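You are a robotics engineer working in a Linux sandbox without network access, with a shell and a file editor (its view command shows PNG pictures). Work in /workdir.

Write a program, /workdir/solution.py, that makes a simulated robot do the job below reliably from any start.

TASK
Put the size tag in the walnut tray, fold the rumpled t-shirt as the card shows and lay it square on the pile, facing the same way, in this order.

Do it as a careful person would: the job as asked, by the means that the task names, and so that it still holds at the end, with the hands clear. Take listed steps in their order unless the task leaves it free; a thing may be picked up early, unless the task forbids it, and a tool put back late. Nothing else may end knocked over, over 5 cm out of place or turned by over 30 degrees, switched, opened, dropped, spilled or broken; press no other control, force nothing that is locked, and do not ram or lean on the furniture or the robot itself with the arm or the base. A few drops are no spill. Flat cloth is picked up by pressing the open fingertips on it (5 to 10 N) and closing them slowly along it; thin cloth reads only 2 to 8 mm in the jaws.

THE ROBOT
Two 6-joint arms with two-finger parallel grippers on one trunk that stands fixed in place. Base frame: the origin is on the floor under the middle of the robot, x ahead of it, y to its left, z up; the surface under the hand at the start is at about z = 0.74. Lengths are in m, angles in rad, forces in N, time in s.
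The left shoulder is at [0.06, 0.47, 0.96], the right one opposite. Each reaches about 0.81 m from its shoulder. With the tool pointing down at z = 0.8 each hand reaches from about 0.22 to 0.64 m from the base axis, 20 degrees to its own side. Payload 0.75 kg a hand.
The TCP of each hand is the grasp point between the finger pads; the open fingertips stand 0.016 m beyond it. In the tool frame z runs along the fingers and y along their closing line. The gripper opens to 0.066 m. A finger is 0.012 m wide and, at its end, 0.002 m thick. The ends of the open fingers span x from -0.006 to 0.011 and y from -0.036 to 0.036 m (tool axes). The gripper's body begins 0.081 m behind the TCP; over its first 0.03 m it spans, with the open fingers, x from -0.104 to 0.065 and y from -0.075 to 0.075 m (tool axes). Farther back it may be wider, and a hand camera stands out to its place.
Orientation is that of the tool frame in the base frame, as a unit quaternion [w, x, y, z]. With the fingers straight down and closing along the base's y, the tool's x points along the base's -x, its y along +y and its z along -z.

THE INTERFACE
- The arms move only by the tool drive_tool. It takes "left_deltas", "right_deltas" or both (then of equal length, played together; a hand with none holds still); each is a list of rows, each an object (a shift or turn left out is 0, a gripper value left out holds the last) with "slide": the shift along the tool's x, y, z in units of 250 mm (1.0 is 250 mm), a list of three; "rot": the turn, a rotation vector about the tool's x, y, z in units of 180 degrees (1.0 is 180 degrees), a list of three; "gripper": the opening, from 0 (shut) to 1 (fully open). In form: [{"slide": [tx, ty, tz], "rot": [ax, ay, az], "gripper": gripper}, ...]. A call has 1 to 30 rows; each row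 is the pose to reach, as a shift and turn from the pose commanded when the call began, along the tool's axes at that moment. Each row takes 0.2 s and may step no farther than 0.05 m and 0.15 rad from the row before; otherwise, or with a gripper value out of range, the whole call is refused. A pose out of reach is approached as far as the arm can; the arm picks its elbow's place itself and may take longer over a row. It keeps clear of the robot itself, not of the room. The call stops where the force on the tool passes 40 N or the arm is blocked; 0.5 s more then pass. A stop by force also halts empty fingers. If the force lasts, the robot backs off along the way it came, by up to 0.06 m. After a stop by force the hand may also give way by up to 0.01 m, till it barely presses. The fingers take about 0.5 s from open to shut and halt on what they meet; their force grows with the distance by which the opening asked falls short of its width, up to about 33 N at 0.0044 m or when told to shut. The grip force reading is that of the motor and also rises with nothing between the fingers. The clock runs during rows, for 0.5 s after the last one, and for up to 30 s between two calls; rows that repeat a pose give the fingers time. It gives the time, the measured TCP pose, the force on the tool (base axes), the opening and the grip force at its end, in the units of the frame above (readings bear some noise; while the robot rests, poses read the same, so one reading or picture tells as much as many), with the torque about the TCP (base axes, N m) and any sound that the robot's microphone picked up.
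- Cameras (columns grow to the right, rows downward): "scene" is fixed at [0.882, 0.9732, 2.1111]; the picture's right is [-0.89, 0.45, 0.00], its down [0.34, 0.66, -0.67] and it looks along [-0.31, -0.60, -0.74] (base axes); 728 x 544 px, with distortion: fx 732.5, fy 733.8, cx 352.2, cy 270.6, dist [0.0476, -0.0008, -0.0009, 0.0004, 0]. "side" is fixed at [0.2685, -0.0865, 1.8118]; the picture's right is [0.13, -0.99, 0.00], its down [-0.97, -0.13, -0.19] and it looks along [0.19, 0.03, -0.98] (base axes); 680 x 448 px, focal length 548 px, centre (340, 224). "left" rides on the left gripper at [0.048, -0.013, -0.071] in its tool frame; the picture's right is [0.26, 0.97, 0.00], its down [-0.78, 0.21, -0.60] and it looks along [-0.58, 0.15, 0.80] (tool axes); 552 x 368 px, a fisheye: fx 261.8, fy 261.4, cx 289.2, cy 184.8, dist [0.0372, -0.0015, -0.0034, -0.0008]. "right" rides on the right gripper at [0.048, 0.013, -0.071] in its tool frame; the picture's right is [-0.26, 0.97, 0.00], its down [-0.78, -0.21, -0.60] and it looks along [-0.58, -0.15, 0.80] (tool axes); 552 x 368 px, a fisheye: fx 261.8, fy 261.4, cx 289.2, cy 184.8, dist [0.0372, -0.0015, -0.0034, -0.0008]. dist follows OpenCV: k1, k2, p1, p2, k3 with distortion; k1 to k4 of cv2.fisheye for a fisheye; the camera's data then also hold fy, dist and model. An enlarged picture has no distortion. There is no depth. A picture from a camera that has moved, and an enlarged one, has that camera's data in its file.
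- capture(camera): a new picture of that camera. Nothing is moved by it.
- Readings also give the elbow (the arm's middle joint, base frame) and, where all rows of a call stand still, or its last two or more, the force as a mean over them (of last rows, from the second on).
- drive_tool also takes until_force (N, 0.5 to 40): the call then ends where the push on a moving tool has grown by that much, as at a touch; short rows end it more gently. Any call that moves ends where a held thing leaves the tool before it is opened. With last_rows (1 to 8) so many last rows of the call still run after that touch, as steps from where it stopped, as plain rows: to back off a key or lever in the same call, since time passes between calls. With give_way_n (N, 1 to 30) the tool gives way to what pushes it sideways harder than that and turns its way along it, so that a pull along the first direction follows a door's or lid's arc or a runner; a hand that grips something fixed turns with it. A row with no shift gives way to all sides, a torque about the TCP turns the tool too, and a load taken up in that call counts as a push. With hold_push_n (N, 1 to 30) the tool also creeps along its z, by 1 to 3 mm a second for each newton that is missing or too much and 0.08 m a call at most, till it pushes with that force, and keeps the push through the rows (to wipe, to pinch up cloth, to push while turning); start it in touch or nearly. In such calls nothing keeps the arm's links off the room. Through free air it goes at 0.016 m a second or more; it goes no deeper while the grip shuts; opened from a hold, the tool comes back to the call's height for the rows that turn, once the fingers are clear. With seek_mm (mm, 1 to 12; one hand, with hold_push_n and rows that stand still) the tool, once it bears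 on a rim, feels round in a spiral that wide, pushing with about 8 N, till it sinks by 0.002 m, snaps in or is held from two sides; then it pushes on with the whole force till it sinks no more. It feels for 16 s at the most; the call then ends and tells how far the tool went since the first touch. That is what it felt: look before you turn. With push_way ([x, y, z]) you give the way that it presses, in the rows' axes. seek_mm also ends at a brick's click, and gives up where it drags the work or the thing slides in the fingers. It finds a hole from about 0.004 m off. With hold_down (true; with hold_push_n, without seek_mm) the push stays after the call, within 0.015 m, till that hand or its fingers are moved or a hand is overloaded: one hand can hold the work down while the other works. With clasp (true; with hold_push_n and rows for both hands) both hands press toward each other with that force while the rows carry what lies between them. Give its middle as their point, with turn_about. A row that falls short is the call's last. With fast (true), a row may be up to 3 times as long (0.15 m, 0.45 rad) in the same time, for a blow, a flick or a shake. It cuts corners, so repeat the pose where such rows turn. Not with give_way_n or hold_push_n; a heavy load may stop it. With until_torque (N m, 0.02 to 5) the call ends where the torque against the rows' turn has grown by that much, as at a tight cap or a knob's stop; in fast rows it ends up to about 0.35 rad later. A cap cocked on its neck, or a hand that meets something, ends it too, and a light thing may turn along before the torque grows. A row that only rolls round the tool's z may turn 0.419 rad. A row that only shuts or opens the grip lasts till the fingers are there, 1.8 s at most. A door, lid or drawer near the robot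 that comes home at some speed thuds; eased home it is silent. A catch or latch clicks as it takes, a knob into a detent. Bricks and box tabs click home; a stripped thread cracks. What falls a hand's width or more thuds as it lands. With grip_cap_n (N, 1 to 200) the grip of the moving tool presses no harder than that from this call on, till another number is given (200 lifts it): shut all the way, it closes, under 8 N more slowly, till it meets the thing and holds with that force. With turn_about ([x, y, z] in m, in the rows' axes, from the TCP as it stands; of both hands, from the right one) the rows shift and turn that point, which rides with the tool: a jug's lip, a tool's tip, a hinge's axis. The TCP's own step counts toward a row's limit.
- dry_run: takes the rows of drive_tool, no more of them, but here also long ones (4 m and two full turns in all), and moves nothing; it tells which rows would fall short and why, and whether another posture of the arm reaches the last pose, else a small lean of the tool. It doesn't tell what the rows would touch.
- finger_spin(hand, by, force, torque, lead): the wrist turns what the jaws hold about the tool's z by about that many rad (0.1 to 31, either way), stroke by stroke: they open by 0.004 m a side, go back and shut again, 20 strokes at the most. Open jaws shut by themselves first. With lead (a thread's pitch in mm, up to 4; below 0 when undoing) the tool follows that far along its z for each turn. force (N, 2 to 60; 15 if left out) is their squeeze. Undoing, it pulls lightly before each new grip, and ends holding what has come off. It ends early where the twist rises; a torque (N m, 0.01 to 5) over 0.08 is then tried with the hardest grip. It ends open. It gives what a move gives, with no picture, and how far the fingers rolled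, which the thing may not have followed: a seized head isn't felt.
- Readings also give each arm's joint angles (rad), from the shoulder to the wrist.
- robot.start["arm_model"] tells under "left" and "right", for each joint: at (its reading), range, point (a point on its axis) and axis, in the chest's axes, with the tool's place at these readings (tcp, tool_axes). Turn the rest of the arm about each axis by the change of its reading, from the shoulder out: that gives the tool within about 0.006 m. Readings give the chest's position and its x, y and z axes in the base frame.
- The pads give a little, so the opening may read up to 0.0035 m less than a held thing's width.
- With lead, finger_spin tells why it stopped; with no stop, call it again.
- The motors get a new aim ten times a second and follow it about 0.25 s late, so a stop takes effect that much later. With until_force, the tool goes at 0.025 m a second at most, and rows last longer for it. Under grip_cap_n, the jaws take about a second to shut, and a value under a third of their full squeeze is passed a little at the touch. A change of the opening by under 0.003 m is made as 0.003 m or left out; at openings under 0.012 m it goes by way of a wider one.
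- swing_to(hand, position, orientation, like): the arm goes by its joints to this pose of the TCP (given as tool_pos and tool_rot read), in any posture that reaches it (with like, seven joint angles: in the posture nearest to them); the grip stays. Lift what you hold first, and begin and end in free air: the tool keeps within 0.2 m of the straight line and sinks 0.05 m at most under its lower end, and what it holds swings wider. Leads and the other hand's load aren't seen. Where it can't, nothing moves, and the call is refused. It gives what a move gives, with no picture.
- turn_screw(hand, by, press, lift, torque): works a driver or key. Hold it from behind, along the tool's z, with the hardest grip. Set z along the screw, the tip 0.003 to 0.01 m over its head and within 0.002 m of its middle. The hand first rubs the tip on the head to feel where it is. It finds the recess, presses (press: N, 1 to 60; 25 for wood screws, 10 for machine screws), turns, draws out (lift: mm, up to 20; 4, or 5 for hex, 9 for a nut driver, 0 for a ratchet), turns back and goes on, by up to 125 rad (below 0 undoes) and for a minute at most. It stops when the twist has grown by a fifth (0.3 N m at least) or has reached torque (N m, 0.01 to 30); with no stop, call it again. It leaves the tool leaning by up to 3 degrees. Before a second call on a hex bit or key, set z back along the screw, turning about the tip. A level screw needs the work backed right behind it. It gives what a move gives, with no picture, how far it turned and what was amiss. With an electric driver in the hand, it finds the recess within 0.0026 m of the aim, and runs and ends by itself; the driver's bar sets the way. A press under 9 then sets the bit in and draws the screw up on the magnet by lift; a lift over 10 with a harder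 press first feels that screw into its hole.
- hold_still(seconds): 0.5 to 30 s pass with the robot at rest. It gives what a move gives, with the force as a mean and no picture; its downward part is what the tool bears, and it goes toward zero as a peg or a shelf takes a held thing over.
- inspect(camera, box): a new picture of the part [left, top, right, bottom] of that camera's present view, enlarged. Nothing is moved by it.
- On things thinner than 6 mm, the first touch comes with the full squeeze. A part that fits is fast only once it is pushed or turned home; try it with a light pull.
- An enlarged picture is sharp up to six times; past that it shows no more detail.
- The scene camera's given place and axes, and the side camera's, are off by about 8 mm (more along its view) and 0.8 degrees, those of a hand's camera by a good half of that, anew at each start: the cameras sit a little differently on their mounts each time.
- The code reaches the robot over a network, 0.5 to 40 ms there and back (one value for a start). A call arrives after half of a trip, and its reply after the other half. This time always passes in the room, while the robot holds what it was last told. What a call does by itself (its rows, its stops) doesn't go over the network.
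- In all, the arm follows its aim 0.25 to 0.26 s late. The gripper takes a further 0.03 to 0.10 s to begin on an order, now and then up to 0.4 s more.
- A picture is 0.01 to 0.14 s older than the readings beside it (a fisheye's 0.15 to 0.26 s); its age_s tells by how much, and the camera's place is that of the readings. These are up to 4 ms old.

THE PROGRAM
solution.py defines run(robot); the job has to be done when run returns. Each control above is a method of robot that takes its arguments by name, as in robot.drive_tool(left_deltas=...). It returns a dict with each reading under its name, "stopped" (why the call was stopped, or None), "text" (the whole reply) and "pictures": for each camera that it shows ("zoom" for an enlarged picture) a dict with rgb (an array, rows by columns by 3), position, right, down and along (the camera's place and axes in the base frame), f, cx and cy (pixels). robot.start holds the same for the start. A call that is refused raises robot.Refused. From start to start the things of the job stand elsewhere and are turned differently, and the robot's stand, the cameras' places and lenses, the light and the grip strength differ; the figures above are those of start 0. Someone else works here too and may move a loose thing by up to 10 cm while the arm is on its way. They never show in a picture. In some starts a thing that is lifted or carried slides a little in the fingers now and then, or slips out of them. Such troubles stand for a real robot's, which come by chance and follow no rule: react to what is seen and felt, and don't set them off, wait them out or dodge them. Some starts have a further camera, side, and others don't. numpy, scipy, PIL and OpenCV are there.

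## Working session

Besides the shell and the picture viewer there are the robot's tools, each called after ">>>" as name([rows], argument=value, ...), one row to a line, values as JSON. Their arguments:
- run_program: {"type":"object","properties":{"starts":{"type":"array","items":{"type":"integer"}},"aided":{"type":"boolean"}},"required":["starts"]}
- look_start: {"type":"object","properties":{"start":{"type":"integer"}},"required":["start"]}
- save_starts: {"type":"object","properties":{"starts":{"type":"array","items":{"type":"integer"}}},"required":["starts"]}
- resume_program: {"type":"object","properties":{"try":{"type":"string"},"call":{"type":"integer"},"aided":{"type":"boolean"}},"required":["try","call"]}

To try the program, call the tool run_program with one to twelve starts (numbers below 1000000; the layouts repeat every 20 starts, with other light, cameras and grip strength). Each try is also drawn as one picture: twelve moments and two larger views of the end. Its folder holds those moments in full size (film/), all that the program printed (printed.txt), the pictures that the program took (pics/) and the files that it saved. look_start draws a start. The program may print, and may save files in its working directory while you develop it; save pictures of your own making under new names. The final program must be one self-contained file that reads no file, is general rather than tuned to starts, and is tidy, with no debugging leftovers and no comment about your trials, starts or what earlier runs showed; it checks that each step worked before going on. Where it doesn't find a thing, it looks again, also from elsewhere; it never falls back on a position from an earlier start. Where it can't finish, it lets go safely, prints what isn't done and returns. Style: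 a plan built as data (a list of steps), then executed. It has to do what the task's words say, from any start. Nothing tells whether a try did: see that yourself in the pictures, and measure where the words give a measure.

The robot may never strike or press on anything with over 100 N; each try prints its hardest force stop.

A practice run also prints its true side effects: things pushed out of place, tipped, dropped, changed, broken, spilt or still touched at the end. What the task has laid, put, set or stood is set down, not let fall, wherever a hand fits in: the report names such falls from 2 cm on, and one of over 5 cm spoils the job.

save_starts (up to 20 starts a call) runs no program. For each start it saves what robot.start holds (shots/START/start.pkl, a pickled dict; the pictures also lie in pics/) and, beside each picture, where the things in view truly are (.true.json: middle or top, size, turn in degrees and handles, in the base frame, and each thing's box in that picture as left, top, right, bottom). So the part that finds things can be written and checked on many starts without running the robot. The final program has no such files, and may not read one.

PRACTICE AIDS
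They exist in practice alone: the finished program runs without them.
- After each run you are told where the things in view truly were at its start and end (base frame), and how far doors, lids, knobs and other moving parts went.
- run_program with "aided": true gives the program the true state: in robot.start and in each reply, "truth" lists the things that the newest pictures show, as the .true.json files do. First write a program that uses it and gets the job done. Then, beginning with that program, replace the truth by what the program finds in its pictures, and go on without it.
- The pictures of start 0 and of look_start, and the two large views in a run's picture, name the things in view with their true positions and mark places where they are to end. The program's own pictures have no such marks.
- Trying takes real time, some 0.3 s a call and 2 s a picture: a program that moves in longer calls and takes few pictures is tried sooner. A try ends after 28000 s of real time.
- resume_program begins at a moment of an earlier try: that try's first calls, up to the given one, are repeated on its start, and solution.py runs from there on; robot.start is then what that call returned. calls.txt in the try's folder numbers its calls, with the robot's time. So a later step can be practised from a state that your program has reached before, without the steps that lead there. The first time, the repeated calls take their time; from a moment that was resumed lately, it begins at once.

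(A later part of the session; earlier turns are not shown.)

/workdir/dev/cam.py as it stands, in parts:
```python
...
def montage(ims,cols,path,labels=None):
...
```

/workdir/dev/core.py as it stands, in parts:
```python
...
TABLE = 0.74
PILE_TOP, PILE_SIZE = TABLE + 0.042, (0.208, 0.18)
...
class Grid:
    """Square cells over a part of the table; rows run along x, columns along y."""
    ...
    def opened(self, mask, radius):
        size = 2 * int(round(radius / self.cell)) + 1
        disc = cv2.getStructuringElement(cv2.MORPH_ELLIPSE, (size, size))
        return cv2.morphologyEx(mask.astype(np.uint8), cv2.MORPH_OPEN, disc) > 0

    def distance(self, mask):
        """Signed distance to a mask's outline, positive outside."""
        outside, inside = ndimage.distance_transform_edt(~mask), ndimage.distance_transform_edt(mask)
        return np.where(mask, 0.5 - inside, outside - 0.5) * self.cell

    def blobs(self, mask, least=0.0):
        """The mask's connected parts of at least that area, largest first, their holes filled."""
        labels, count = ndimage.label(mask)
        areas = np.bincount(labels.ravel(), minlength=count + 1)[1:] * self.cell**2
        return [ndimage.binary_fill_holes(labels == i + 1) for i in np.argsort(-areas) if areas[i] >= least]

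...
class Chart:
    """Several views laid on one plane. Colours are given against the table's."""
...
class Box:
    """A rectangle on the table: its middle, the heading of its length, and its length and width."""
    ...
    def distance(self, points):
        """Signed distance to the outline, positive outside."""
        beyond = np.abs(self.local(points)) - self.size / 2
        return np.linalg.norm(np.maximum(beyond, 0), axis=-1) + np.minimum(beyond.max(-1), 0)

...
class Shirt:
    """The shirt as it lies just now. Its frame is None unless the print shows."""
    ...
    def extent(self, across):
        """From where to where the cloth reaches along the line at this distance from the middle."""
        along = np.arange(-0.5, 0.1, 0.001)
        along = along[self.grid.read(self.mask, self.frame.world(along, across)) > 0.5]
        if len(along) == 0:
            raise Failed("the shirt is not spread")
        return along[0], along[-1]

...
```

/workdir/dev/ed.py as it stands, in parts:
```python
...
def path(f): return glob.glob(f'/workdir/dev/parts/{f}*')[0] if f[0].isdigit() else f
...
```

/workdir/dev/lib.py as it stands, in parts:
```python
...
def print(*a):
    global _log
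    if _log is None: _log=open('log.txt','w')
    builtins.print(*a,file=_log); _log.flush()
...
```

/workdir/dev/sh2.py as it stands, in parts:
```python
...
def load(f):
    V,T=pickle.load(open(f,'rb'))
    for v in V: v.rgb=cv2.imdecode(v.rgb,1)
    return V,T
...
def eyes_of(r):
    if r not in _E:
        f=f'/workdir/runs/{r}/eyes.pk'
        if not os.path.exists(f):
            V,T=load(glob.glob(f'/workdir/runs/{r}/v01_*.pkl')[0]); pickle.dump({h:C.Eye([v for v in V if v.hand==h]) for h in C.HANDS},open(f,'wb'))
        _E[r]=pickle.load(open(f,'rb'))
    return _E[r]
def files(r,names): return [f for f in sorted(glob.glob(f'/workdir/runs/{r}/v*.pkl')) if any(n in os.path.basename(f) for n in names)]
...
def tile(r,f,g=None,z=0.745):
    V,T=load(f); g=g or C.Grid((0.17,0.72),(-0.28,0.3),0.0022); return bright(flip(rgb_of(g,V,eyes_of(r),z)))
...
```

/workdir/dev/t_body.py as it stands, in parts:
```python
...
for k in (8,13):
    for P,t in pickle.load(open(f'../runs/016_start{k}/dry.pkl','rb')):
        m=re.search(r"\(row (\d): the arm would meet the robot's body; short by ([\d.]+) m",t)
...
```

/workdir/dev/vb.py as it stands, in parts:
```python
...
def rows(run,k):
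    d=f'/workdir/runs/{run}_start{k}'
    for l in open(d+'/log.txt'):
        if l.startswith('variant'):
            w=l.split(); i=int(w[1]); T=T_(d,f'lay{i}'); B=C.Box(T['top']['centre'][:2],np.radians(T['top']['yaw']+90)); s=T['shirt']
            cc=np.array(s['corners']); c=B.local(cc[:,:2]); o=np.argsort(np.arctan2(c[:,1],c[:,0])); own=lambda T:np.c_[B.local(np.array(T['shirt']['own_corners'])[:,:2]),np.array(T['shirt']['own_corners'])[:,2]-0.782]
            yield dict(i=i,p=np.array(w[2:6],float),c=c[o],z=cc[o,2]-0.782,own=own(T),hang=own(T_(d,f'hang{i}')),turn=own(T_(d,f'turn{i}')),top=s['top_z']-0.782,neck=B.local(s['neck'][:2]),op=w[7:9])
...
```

```bash
cd /workdir/dev; cat > /tmp/a5.py <<'E'
import numpy as np, vb
np.set_printoptions(precision=2,suppress=True,linewidth=200)
R=[(k,r) for k in (140,142,144,148,149,150,151,157,158,159) for r in vb.rows('026',k)]
for kind in (1,2):
    S=[(k,r) for k,r in R if r['p'][0]==kind and r['hang'][1,0]>-0.005]
    X=np.array([[1,(r['p'][1]+(0.115 if kind==2 else 0.05))]+([(r['p'][2]-0.2),r['p'][3]+0.01] if kind==2 else []) for k,r in S])
    ks=np.array([k for k,r in S])
    for name,y in [('LR',[r['c'][0,1] for k,r in S]),('UR',[r['c'][1,1] for k,r in S]),('slv',[r['own'][2,1] for k,r in S]),('hem',[r['own'][1,1] for k,r in S]),('UL',[r['c'][2,1] for k,r in S]),('LL',[r['c'][3,1] for k,r in S]),('top',[r['top'] for k,r in S])]:
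        y=np.array(y); b=np.linalg.lstsq(X,y,rcond=None)[0]; e=y-X@b
        m={k:e[ks==k].mean() for k in set(ks)}; w=e-np.array([m[k] for k in ks])
        print(kind,name,len(y),'const %.0f'%(1000*b[0]),b[1:],'sd %.1f between %.1f within %.1f'%(1000*e.std(),1000*np.std(list(m.values())),1000*w.std()),np.array([1000*m[k] for k in sorted(m)]).round(0))
E
PYTHONPATH=.:$PYTHONPATH python3 /tmp/a5.py; cat pk.py; python3 pk.py 026 'lay' 140 142 144 148 149 150 151 156 157 158 159
```

```text
1 LR 19 const -101 [0.68] sd 16.5 between 13.8 within 8.4 [ -5.  18.  -1.  30. -13.  -5.   4. -18.  -9.  -2.]
1 UR 19 const -93 [0.37] sd 14.7 between 14.2 within 8.4 [ 10.  -1.  37.   1. -11. -15.   5.  -1.   8. -14.]
1 slv 19 const 2 [1.27] sd 5.9 between 5.0 within 3.4 [-8.  4.  8.  2.  3. -5.  2. -4.  6. -3.]
1 hem 19 const -14 [0.95] sd 14.6 between 12.7 within 6.8 [  2. -19.   2.  -7.   4.   9.  -1. -12.  -7.  30.]
1 UL 19 const 63 [0.12] sd 10.6 between 9.9 within 3.0 [  1.   8.   1.   6. -14.  -6.   6.   4.  14. -20.]
1 LL 19 const 60 [0.05] sd 7.1 between 6.9 within 0.7 [  7. -16.   4.   8.   2.   6.  -5.  -4.  -4.   3.]
1 top 19 const 43 [0.24] sd 5.9 between 4.2 within 4.2 [-3. -1.  7.  5. -5. -7.  1.  5.  1.  1.]
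2 LR 45 const -89 [ 0.63 -1.17  0.25] sd 14.9 between 10.7 within 10.5 [ -3.   8. -10.  19. -13.   1.  -6.  -6.  -9.  17.]
2 UR 45 const -88 [ 0.5  -0.65  0.31] sd 12.8 between 6.4 within 11.1 [ -8.   5.   9.   4.  -6. -11.   4.   2.   7.  -2.]
2 slv 45 const 21 [ 0.97 -1.69  0.58] sd 17.5 between 10.1 within 14.6 [-20.   4. -14.  -3.   0.  -8.   4.  -2.  11.  15.]
2 hem 45 const -16 [ 0.92 -1.29  0.87] sd 17.6 between 14.3 within 10.9 [ -0.   9. -23.  16. -13.   1. -11.   3. -18.  25.]
2 UL 45 const 62 [ 0.13  0.11 -0.03] sd 11.7 between 9.5 within 7.1 [ -1.  -2.  13.  -9. -13.  -4.   9.   5.  17.  -9.]
2 LL 45 const 60 [-0.02  0.06 -0.01] sd 6.5 between 5.7 within 3.2 [ 6. -8.  5.  8.  1.  5. -5. -5. -6.  5.]
2 top 45 const 42 [ 0.1  -0.09  0.05] sd 5.0 between 3.9 within 3.2 [ 1. -0. -6.  0. -2. -1. -6.  7.  1.  3.]
"""packets on the pile, in the top shirt's true frame, with its 18 x 22 outline"""
from sh2 import *
def looks(r,which):
    for f in files(r,which):
        V,T=load(f)
        if 'shirt' in T and 'top' in T and np.linalg.norm(np.subtract(T['shirt']['centre'],T['top']['centre'])[:2])<0.09: yield f,V,T
def picture(r,V,T,cell=0.00095,z=0.80):
    B=C.Box(T['top']['centre'][:2],np.radians(T['top']['yaw']+90),(0.229,0.189)); g=C.Grid((-0.16,0.16),(-0.15,0.15),cell); g.xy=B.world(g.xy[...,0],g.xy[...,1])
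    V=sorted(V,key=lambda v:-g.sample(v,v.rgb,z,eyes_of(r)[v.hand].field)[1][40:-40,40:-40].mean())[:1]
    im=np.ascontiguousarray(bright(flip(rgb_of(g,V,eyes_of(r),z)))); H,W=im.shape[:2]
    for a in (-0.11,0.11):
        for c in (-0.09,0,0.09): cv2.drawMarker(im,(int(W/2-c/cell),int(H/2-a/cell)),(255,60,60),0,9,1)
    return im,B
if __name__=='__main__':
    ims=[];lab=[]
    for k in sys.argv[3:]:
        r=f'{sys.argv[1]}_start{k}'
        for w in sys.argv[2].split(','):
            L=list(looks(r,[w.rstrip('$')]))
            if not L: continue
            f,V,T=L[-1 if w.endswith('$') else 0]; im,B=picture(r,V,T); ims.append(im); n=B.local(T['shirt']['neck'][:2])
            lab.append(f"{k} {os.path.basename(f)[1:-4]} z{T['shirt']['top_z']} n{n[0]*1000:.0f},{n[1]*1000:.0f}")
    montage(ims,4,'/workdir/v/a.png',lab)
```

View /workdir/v/a.png

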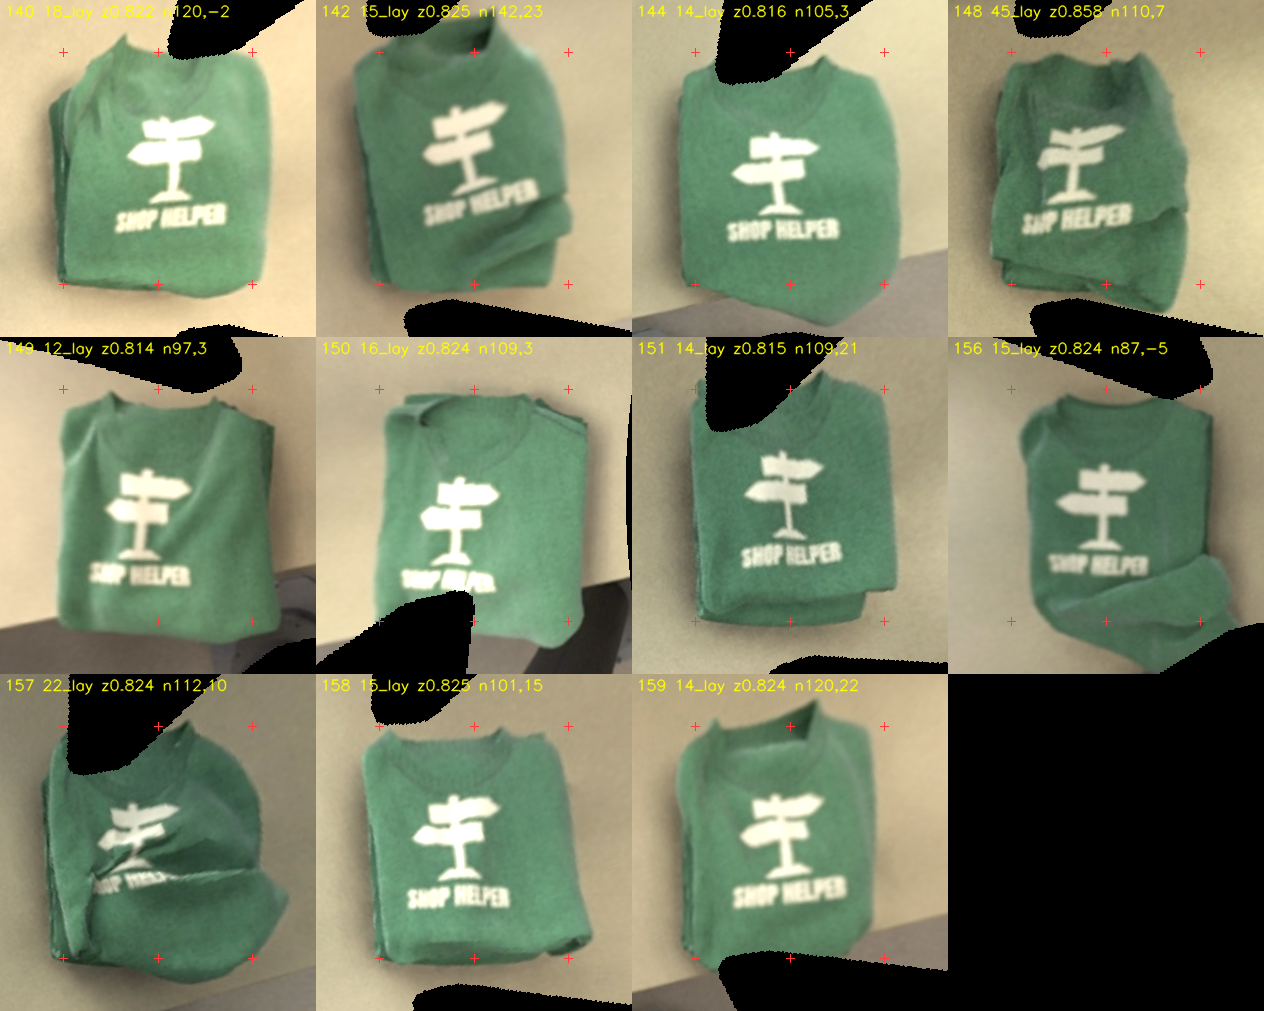

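```bash
cd /workdir/dev; cat > /tmp/a6.py <<'E'
from sh2 import *
from core import *
import re
ims=[];lab=[]
for run in ('023','025','026'):
  for d in sorted(glob.glob(f'/workdir/runs/{run}_start*')):
    r=os.path.basename(d); F=files(r,['spread'])
    if len(F)<2: continue
    V,T=load(F[1]); E=eyes_of(r); ch=Chart(Grid((0.14,0.82),(-0.4,0.44)),V,E,TABLE+0.005); B=Box(T['top']['centre'][:2],np.radians(T['top']['yaw']+90),PILE_SIZE)
    bl=ch.grid.blobs(ch.grid.opened(ch.cloth&(B.distance(ch.grid.xy)>0.02),0.002),0.012); s=Shirt(ch,bl[0])
    try: e=[round(1000*s.extent(w)[0]) for w in (0.13,0,-0.13)]
    except Exception: e=None
    ims.append(tile(r,F[1],Grid((0.2,0.72),(-0.28,0.3),0.0029))); lab.append(f'{r[-3:]} {e}')
montage(ims,7,'/workdir/v/a.png',lab)
E
PYTHONPATH=.:$PYTHONPATH python3 /tmp/a6.py
```

```text
(no output)
```

View /workdir/v/a.png

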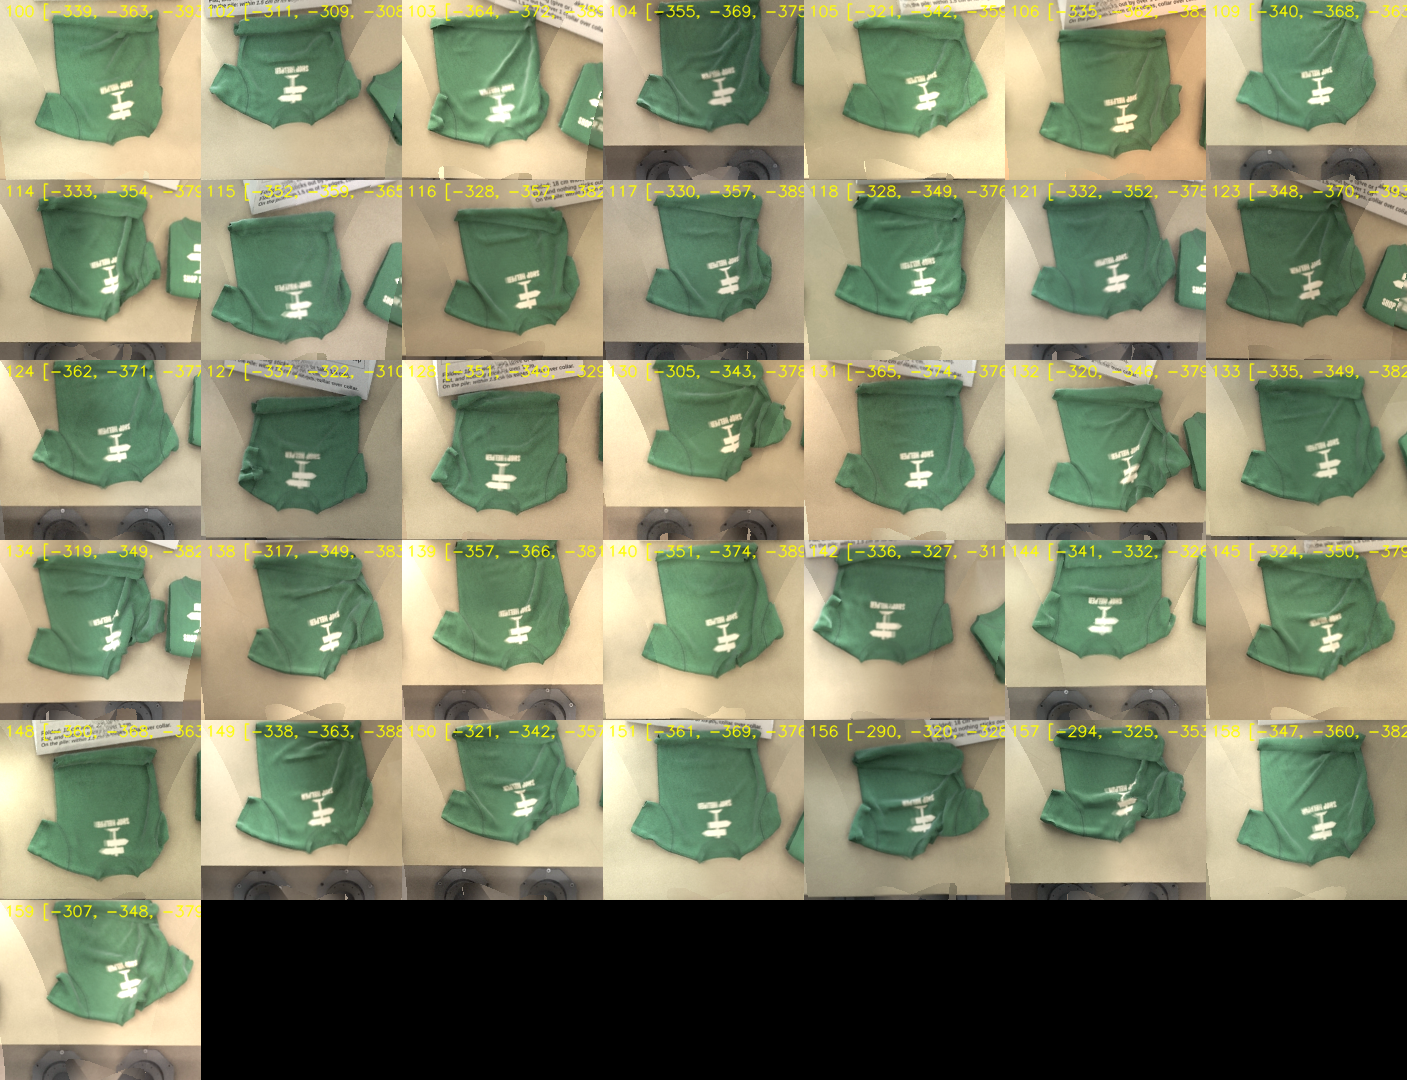

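```bash
cd /workdir/dev; grep -l 'left the tool' ../runs/02*_start*/log.txt | tr '\n' ' ' | sed 's#../runs/##g; s#/log.txt##g'; echo; for f in $(grep -l 'left the tool' ../runs/02*_start*/log.txt); do awk -v f=$f '/^step/{st=$2} /^pinch/{p=$0} /left the tool/{print substr(f,9,12), st, $3, $7,$8, substr(p,1,130)}' $f; done | sed 's/array//g' | cut -c1-200; echo; grep -h '^draped' ../runs/02[356]_start*/log.txt | sed 's/{.*//' | awk '{gsub(/[\[\],]/,""); if ($3<0.0016||$4<0.0016) print}'; grep -c '^draped' ../runs/02[356]_start*/log.txt | awk -F: '{s+=$2} END{print s}'
```

```text
021_start28 022_start7 023_start103 023_start114 025_start128 025_start139 026_start148 026_start157 
021_start28/  75.2 21 (right pinch 62.2 {'left': (0.0022, ([-0.0001, -0.0033,  0.0014])), 'right': (0.0013, ([0.0046, 0.003 , 0.0065]))}
022_start7/l  73.1 4 (right pinch 70.5 {'left': (0.0041, ([ 0.0028, -0.0033,  0.0022])), 'right': (0.0041, ([0.0024, 0.0028, 0.0033]))}
023_start103 hem 144.3 4 (left pinch 142.4 {'left': (0.0022, ([ 0.0014, -0.0008,  0.003 ])), 'right': (0.0017, ([0.0021, 0.0017, 0.002 ]))}
023_start114 spread 230.3 4 (right pinch 227.9 {'left': (0.0048, ([ 0.0034, -0.0021,  0.0028])), 'right': (0.0032, ([0.0032, 0.0031, 0.0023]))}
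025_start128 pass 40.8 12 (right 
025_start139 pass 38.1 9 (right 
026_start148 pass 46.1 6 (right 
026_start157 spread 272.9 15 (right pinch 268.8 {'left': (0.0061, ([ 0.0032, -0.0053,  0.004 ])), 'right': (0.003, ([0.0051, 0.0056, 0.0055]))}
026_start157 hem 377.0 4 (left pinch 375.1 {'left': (0.0019, ([-0.0012, -0.0034,  0.0029]))}

draped True 0.0 0.0 
draped False 0.001 0.0017 
draped True 0.0016 0.0012 
draped True 0.0 0.0039 
draped False 0.0042 0.001 
draped False 0.005 0.0 
draped False 0.0004 0.0019 
171
```

```bash
cd /workdir/dev; python3 dig.py 026 pile 140 142 144 148 149 150 151 156 157 158 159 | sed 's/pushed [^a-zA-Z]*//g' | cut -c1-1150
```

```text
026_start140 
 pile@440 push right .424 -.158 -11.8 4 .471 -.209 -.132 3 .493 -.415 .427 pile .481 -.211 -5.5 .251 .206 .583 -.202 -.4 .95 v19_pile T .476 -.197 .771 -94.0 .483 -.198 .75 -93.0 FAIL 
 pile@459 push right .481 -.211 -5.5 3 .494 -.415 .327 pile .487 -.427 14.2 .252 .204 .580 -.386 19.0 .95 v20_pile T .483 -.413 .771 -74.0 .491 -.41 .75 -74.0 OK
026_start142 
 pile@388 push right .398 -.116 -9.3 3 .423 -.306 .468 pile .479 -.288 24.0 .176 .189 .521 -.251 29.5 .69 v17_pile T .412 -.315 .771 -69.0 .42 -.312 .75 -67.0 FAIL 
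 pile@417 push right .479 -.288 24.0 2 .425 -.311 .468 pile .432 -.308 24.4 .262 .185 .237 -.324 -164.5 .54 v19_pile T .405 -.318 .771 -68.0 .412 -.315 .75 -66.0 OK
026_start144 
 pile@385 push right .401 -.114 -12.3 4 .561 -.340 -.293 pile .556 -.334 -10.8 .25 .219 .667 -.345 -12.0 .95 v15_pile T .573 -.331 .771 -103.0 .576 -.34 .75 -104.0 OK
026_start148 
 pile@686 push right .406 -.117 -11.1 4 .521 -.228 -.026 3 .518 -.356 -.016 pile .526 -.207 -1.3 .227 .191 .622 -.172 -4.2 .74 v46_pile T .526 -.214 .771 -89.0 .529 -.215 .75 -89.0 FAIL 
 pile@704 PRINT Trying to put the pile back in its place the pile lies out of reach. pile .527 -.208 -1.9 .227 .191 .624 -.179 -5.0 .79 v47_pile T .526 -.214 .771 -89.0 .529 -.215 .75 -89.0 FAIL 
 pile@716 PRINT Trying to put the pile back in its place the pile lies out of reach. pile .527 -.210 -.3 .227 .187 .622 -.177 -3.9 .79 v48_pile T .526 -.214 .771 -89.0 .529 -.215 .75 -89.0 FAIL 
 pile@728 PRINT Trying to put the pile back in its place the pile lies out of reach. pile .526 -.208 -2.1 .228 .191 .623 -.180 -5.5 .78 v49_pile T .526 -.214 .771 -89.0 .529 -.215 .75 -89.0 FAIL 
 pile@740 PRINT Trying to put the pile back in its place the pile lies out of reach. pile .527 -.209 -.7 .227 .188 .623 -.177 -3.9 .79 v50_pile T .526 -.214 .771 -89.0 .529 -.215 .75 -89.0 FAIL
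026_start149 
 pile@359 push right .381 -.113 -11.8 3 .370 -.151 -.319 4 .537 -.411 -.356 pile .355 -.160 -17.9 .242 .208 .457 -.186 -22.2 .95 v13_pile T .374 -.154 .771 -109.0 .381 -.155 .75 -110.0 FAIL 
 pile@381 push right .355 -.160 -17.9 4 .537 -.411 -.356 pile .493 -.431 -48.1 .238 .214 .568 -.501 -49.5 .95 v14_pile T .513 -.429 .771 -138.0 .518 -.425 .75 -144.0 FAIL 
 pile@399 push right .493 -.431 -48.1 1 .540 -.380 -.643 3 .525 -.403 -.535 pile .545 -.39 -38.7 .237 .209 .631 -.448 -41.2 .95 v15_pile T .559 -.386 .771 -130.0 .558 -.386 .75 -136.0 FAIL 
 pile@414 push right .545 -.39 -38.7 3 .532 -.408 -.589 pile .525 -.418 -31.2 .238 .208 .616 -.466 -34.5 .95 v16_pile T .542 -.412 .771 -123.0 .543 -.41 .75 -129.0 OK
026_start150 
 pile@427 push right .406 -.123 -13.4 3 .389 -.191 -.235 4 .542 -.373 -.189 pile .380 -.210 -16.4 .248 .213 .478 -.219 -17.9 .96 v17_pile T .396 -.202 .771 -106.0 .396 -.202 .75 -106.0 FAIL 
 pile@449 push right .380 -.210 -16.4 4 .542 -.374 .011 pile .546 -.387 -.7 .249 .212 .643 -.368 -1.4 .96 v18_pile T .557 -.377 .771 -89.0 .561 -.373 .75 -89.0 OK
026_start151 
 pile@395 push right .405 -.118 -21.7 4 .426 -.152 -.337 3 .384 -.344 -.374 pile .431 -.155 -16.4 .247 .201 .528 -.165 -13.5 .95 v15_pile T .422 -.142 .771 -109.0 .426 -.149 .75 -109.0 FAIL 
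 pile@415 push right .431 -.155 -16.4 3 .381 -.343 -.474 pile .376 -.349 -25.5 .247 .202 .469 -.374 -22.8 .95 v16_pile T .371 -.333 .771 -118.0 .377 -.329 .75 -118.0 OK
026_start156 
 pile@427 push right .397 -.124 -10.7 3 .408 -.532 .059 PRINT After trying to put the pile back in its place the pile is not to be seen. FAIL 
 pile@456 push right .408 -.532 3.4 0 .449 -.529 .059 2 .409 -.532 .059 PRINT After trying to put the pile back in its place the pile is not to be seen. FAIL 
 pile@481 push right .449 -.529 3.4 2 .409 -.532 .059 PRINT After trying to put the pile back in its place the pile is not to be seen. FAIL 
 pile@507 push right .409 -.532 3.4 3 .411 -.572 .059 1 .409 -.532 .059 PRINT After trying to put the pile back in its place the pile is not to be seen. FAIL 
 pile@532 push right .411 -.572 3.4 1 .409 -.532 .059 pile .343 -.537 10.2 .259 .196 .412 -.556 -12.2 .89 v24_pile T .361 -.524 .771 -82.0 .367 -.524 .75 -81.0 FAIL
026_start157 
 pile@651 push right .407 -.113 -15.4 4 .502 -.241 -.269 3 .483 -.462 -.231 pile .500 -.246 -9.4 .253 .207 .616 -.246 -13.5 .9 v23_pile T .508 -.235 .771 -103.0 .513 -.243 .75 -102.0 FAIL 
 pile@670 push right .500 -.246 -9.4 3 .483 -.462 -.231 pile .481 -.477 -12.4 .253 .206 .597 -.484 -17.3 .89 v24_pile T .493 -.462 .771 -106.0 .498 -.467 .75 -106.0 OK
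026_start158 
 pile@402 push right .413 -.118 -15.9 4 .497 -.217 -.141 3 .474 -.422 -.321 pile .491 -.219 -5.8 .232 .201 .595 -.214 -9.0 .94 v16_pile T .491 -.209 .771 -100.0 .496 -.221 .75 -100.0 FAIL 
 pile@421 push right .491 -.219 -5.8 3 .472 -.421 -.321 pile .478 -.439 -15.5 .229 .202 .580 -.453 -19.0 .95 v17_pile T .481 -.426 .771 -110.0 .484 -.428 .75 -111.0 OK
026_start159 
 pile@377 push right .399 -.116 -14.8 4 .506 -.235 -.090 3 .508 -.401 -.036 pile .503 -.238 1.9 .264 .195 .608 -.229 -.7 .94 v15_pile T .505 -.236 .771 -96.0 .51 -.246 .75 -98.0 FAIL 
 pile@395 push right .503 -.238 1.9 3 .508 -.401 -.036 pile .513 -.407 .5 .255 .192 .614 -.397 1.4 .95 v16_pile T .514 -.404 .771 -93.0 .518 -.41 .75 -95.0 OK
```

```bash
cd /workdir/dev; cat ed.py; cat t_plan.py | head -70; cat sumplan.sh; for f in ../runs/02[356]_start*/log.txt; do awk '/^step/{st=$2} /^pinch/{if(st=="hem") print}' $f | grep -o "': ([0-9.]*" | cut -c5- | awk '{printf "%.1f ", $1*1000}'; done; echo
```

```text
import glob
def path(f): return glob.glob(f'/workdir/dev/parts/{f}*')[0] if f[0].isdigit() else f
def sub(f,a,b):
    f=path(f); s=open(f).read(); assert s.count(a)>=1,(f,a); open(f,'w').write(s.replace(a,b,1))
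def between(f,a,b,new):
    f=path(f); s=open(f).read(); i=s.index(a); j=s.index(b,i+1) if b else len(s); open(f,'w').write(s[:i]+new+s[j:])
import sys,time,numpy as np,core as C, world as W
from core import *
np.set_printoptions(precision=3,suppress=True,linewidth=200)
rng=np.random.default_rng(int(__import__('os').environ.get('SEED',1)))
for k in map(int,sys.argv[1:]):
    w=W.World(k); b=Body(w); sc=Scene(b); sc.edge=w.edge; sc.pile=w.pile; sc.card=w.card
    for height in (0.05, 0.12, 0.19, 0.265):
        back = 0.56 * (height - 0.05); b.room["card", height] = (Box(w.card.world(back / 2, 0), w.card.angle, (0.2 - back, 0.43)), TABLE + height)
    home=sc.homes["pile"]=sc.pile; out=f'{k} {home.middle} {np.degrees(home.angle):.0f}'
    def tr(*a):
        global out
        if a[0]=='push': out+=f'\n     {a[1][0]} '+' > '.join(f's{s} {r[0]:.3f},{r[1]:.3f},{np.degrees(r[2]):.0f}' for s,r in a[3])+f' lean {a[6][4:]@way(a[2].angle+FACES[a[3][0][0]].angle):.2f},{a[7][4:]@way(a[3][0][1][2]+FACES[a[3][0][0]].angle):.2f} n{a[-1]}'
    C.TRACE=tr; b.move=lambda *a,**k:True; b.arrive=lambda *a,**k:True
    for name,goal,leans,ok in (('fetch',laying_place(sc),-0.25,lambda:stretch_to(sc,sc.pile)<0.728 and sc.pile.middle[0]<laying_place(sc).middle[0]+0.022 and sc.pile.near(laying_place(sc),0.045,0.22)),('back',home,0.1,lambda:sc.pile.near(home,0.026,0.3))):
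        out+=f'\n  {name}'
        for n in range(5):
            t=time.time()
            try: push_pile(sc,goal,leans)
            except Failed as e: out+=' FAILED'; break
            out+=f' {time.time()-t:.1f}s'; sc.pile=sc.pile.moved(sc.pile.middle+rng.normal(0,0.007,2),sc.pile.angle+rng.normal(0,0.04))
            if ok(): break
        else: out+=' NOT'
    print(out)
for s in "$@"; do awk '/^[0-9]/{printf "\n%s: ", $1} /fetch/{printf "F "} /back/{printf "| B "} /^     /{printf "%s%s ", $1, $2} /NOT|FAILED/{printf "!!! "}' /tmp/plan$s.txt > /tmp/sum$s.txt; done; paste /tmp/sum$1.txt /tmp/sum$2.txt | column -t -s $'\t' 2>/dev/null || paste /tmp/sum$1.txt /tmp/sum$2.txt
2.5 2.5 3.7 3.4 2.2 1.7 2.4 3.1 2.3 3.7 1.6 1.6 2.3 2.7 2.6 3.2 2.6 3.8 3.2 2.2 2.9 2.9 3.6 2.3 3.0 3.7 2.3 3.1 2.3 0.0 3.1 2.3 3.6 2.3 2.5 2.6 2.2 2.2 3.1 2.4 3.7 2.4 2.9 2.7 2.4 3.6 2.9 2.1 3.0 3.1 0.5 5.8 1.8 3.7 2.4 3.3 0.0 2.5 3.3 4.0 3.2 2.4 3.1 3.2 3.5 2.6 3.2 2.5 2.8 3.5 3.2 2.4 3.2 3.1 3.4 2.4 4.0 0.0 5.1 1.9 3.7 2.4 3.8 4.1 2.3 2.2 
```

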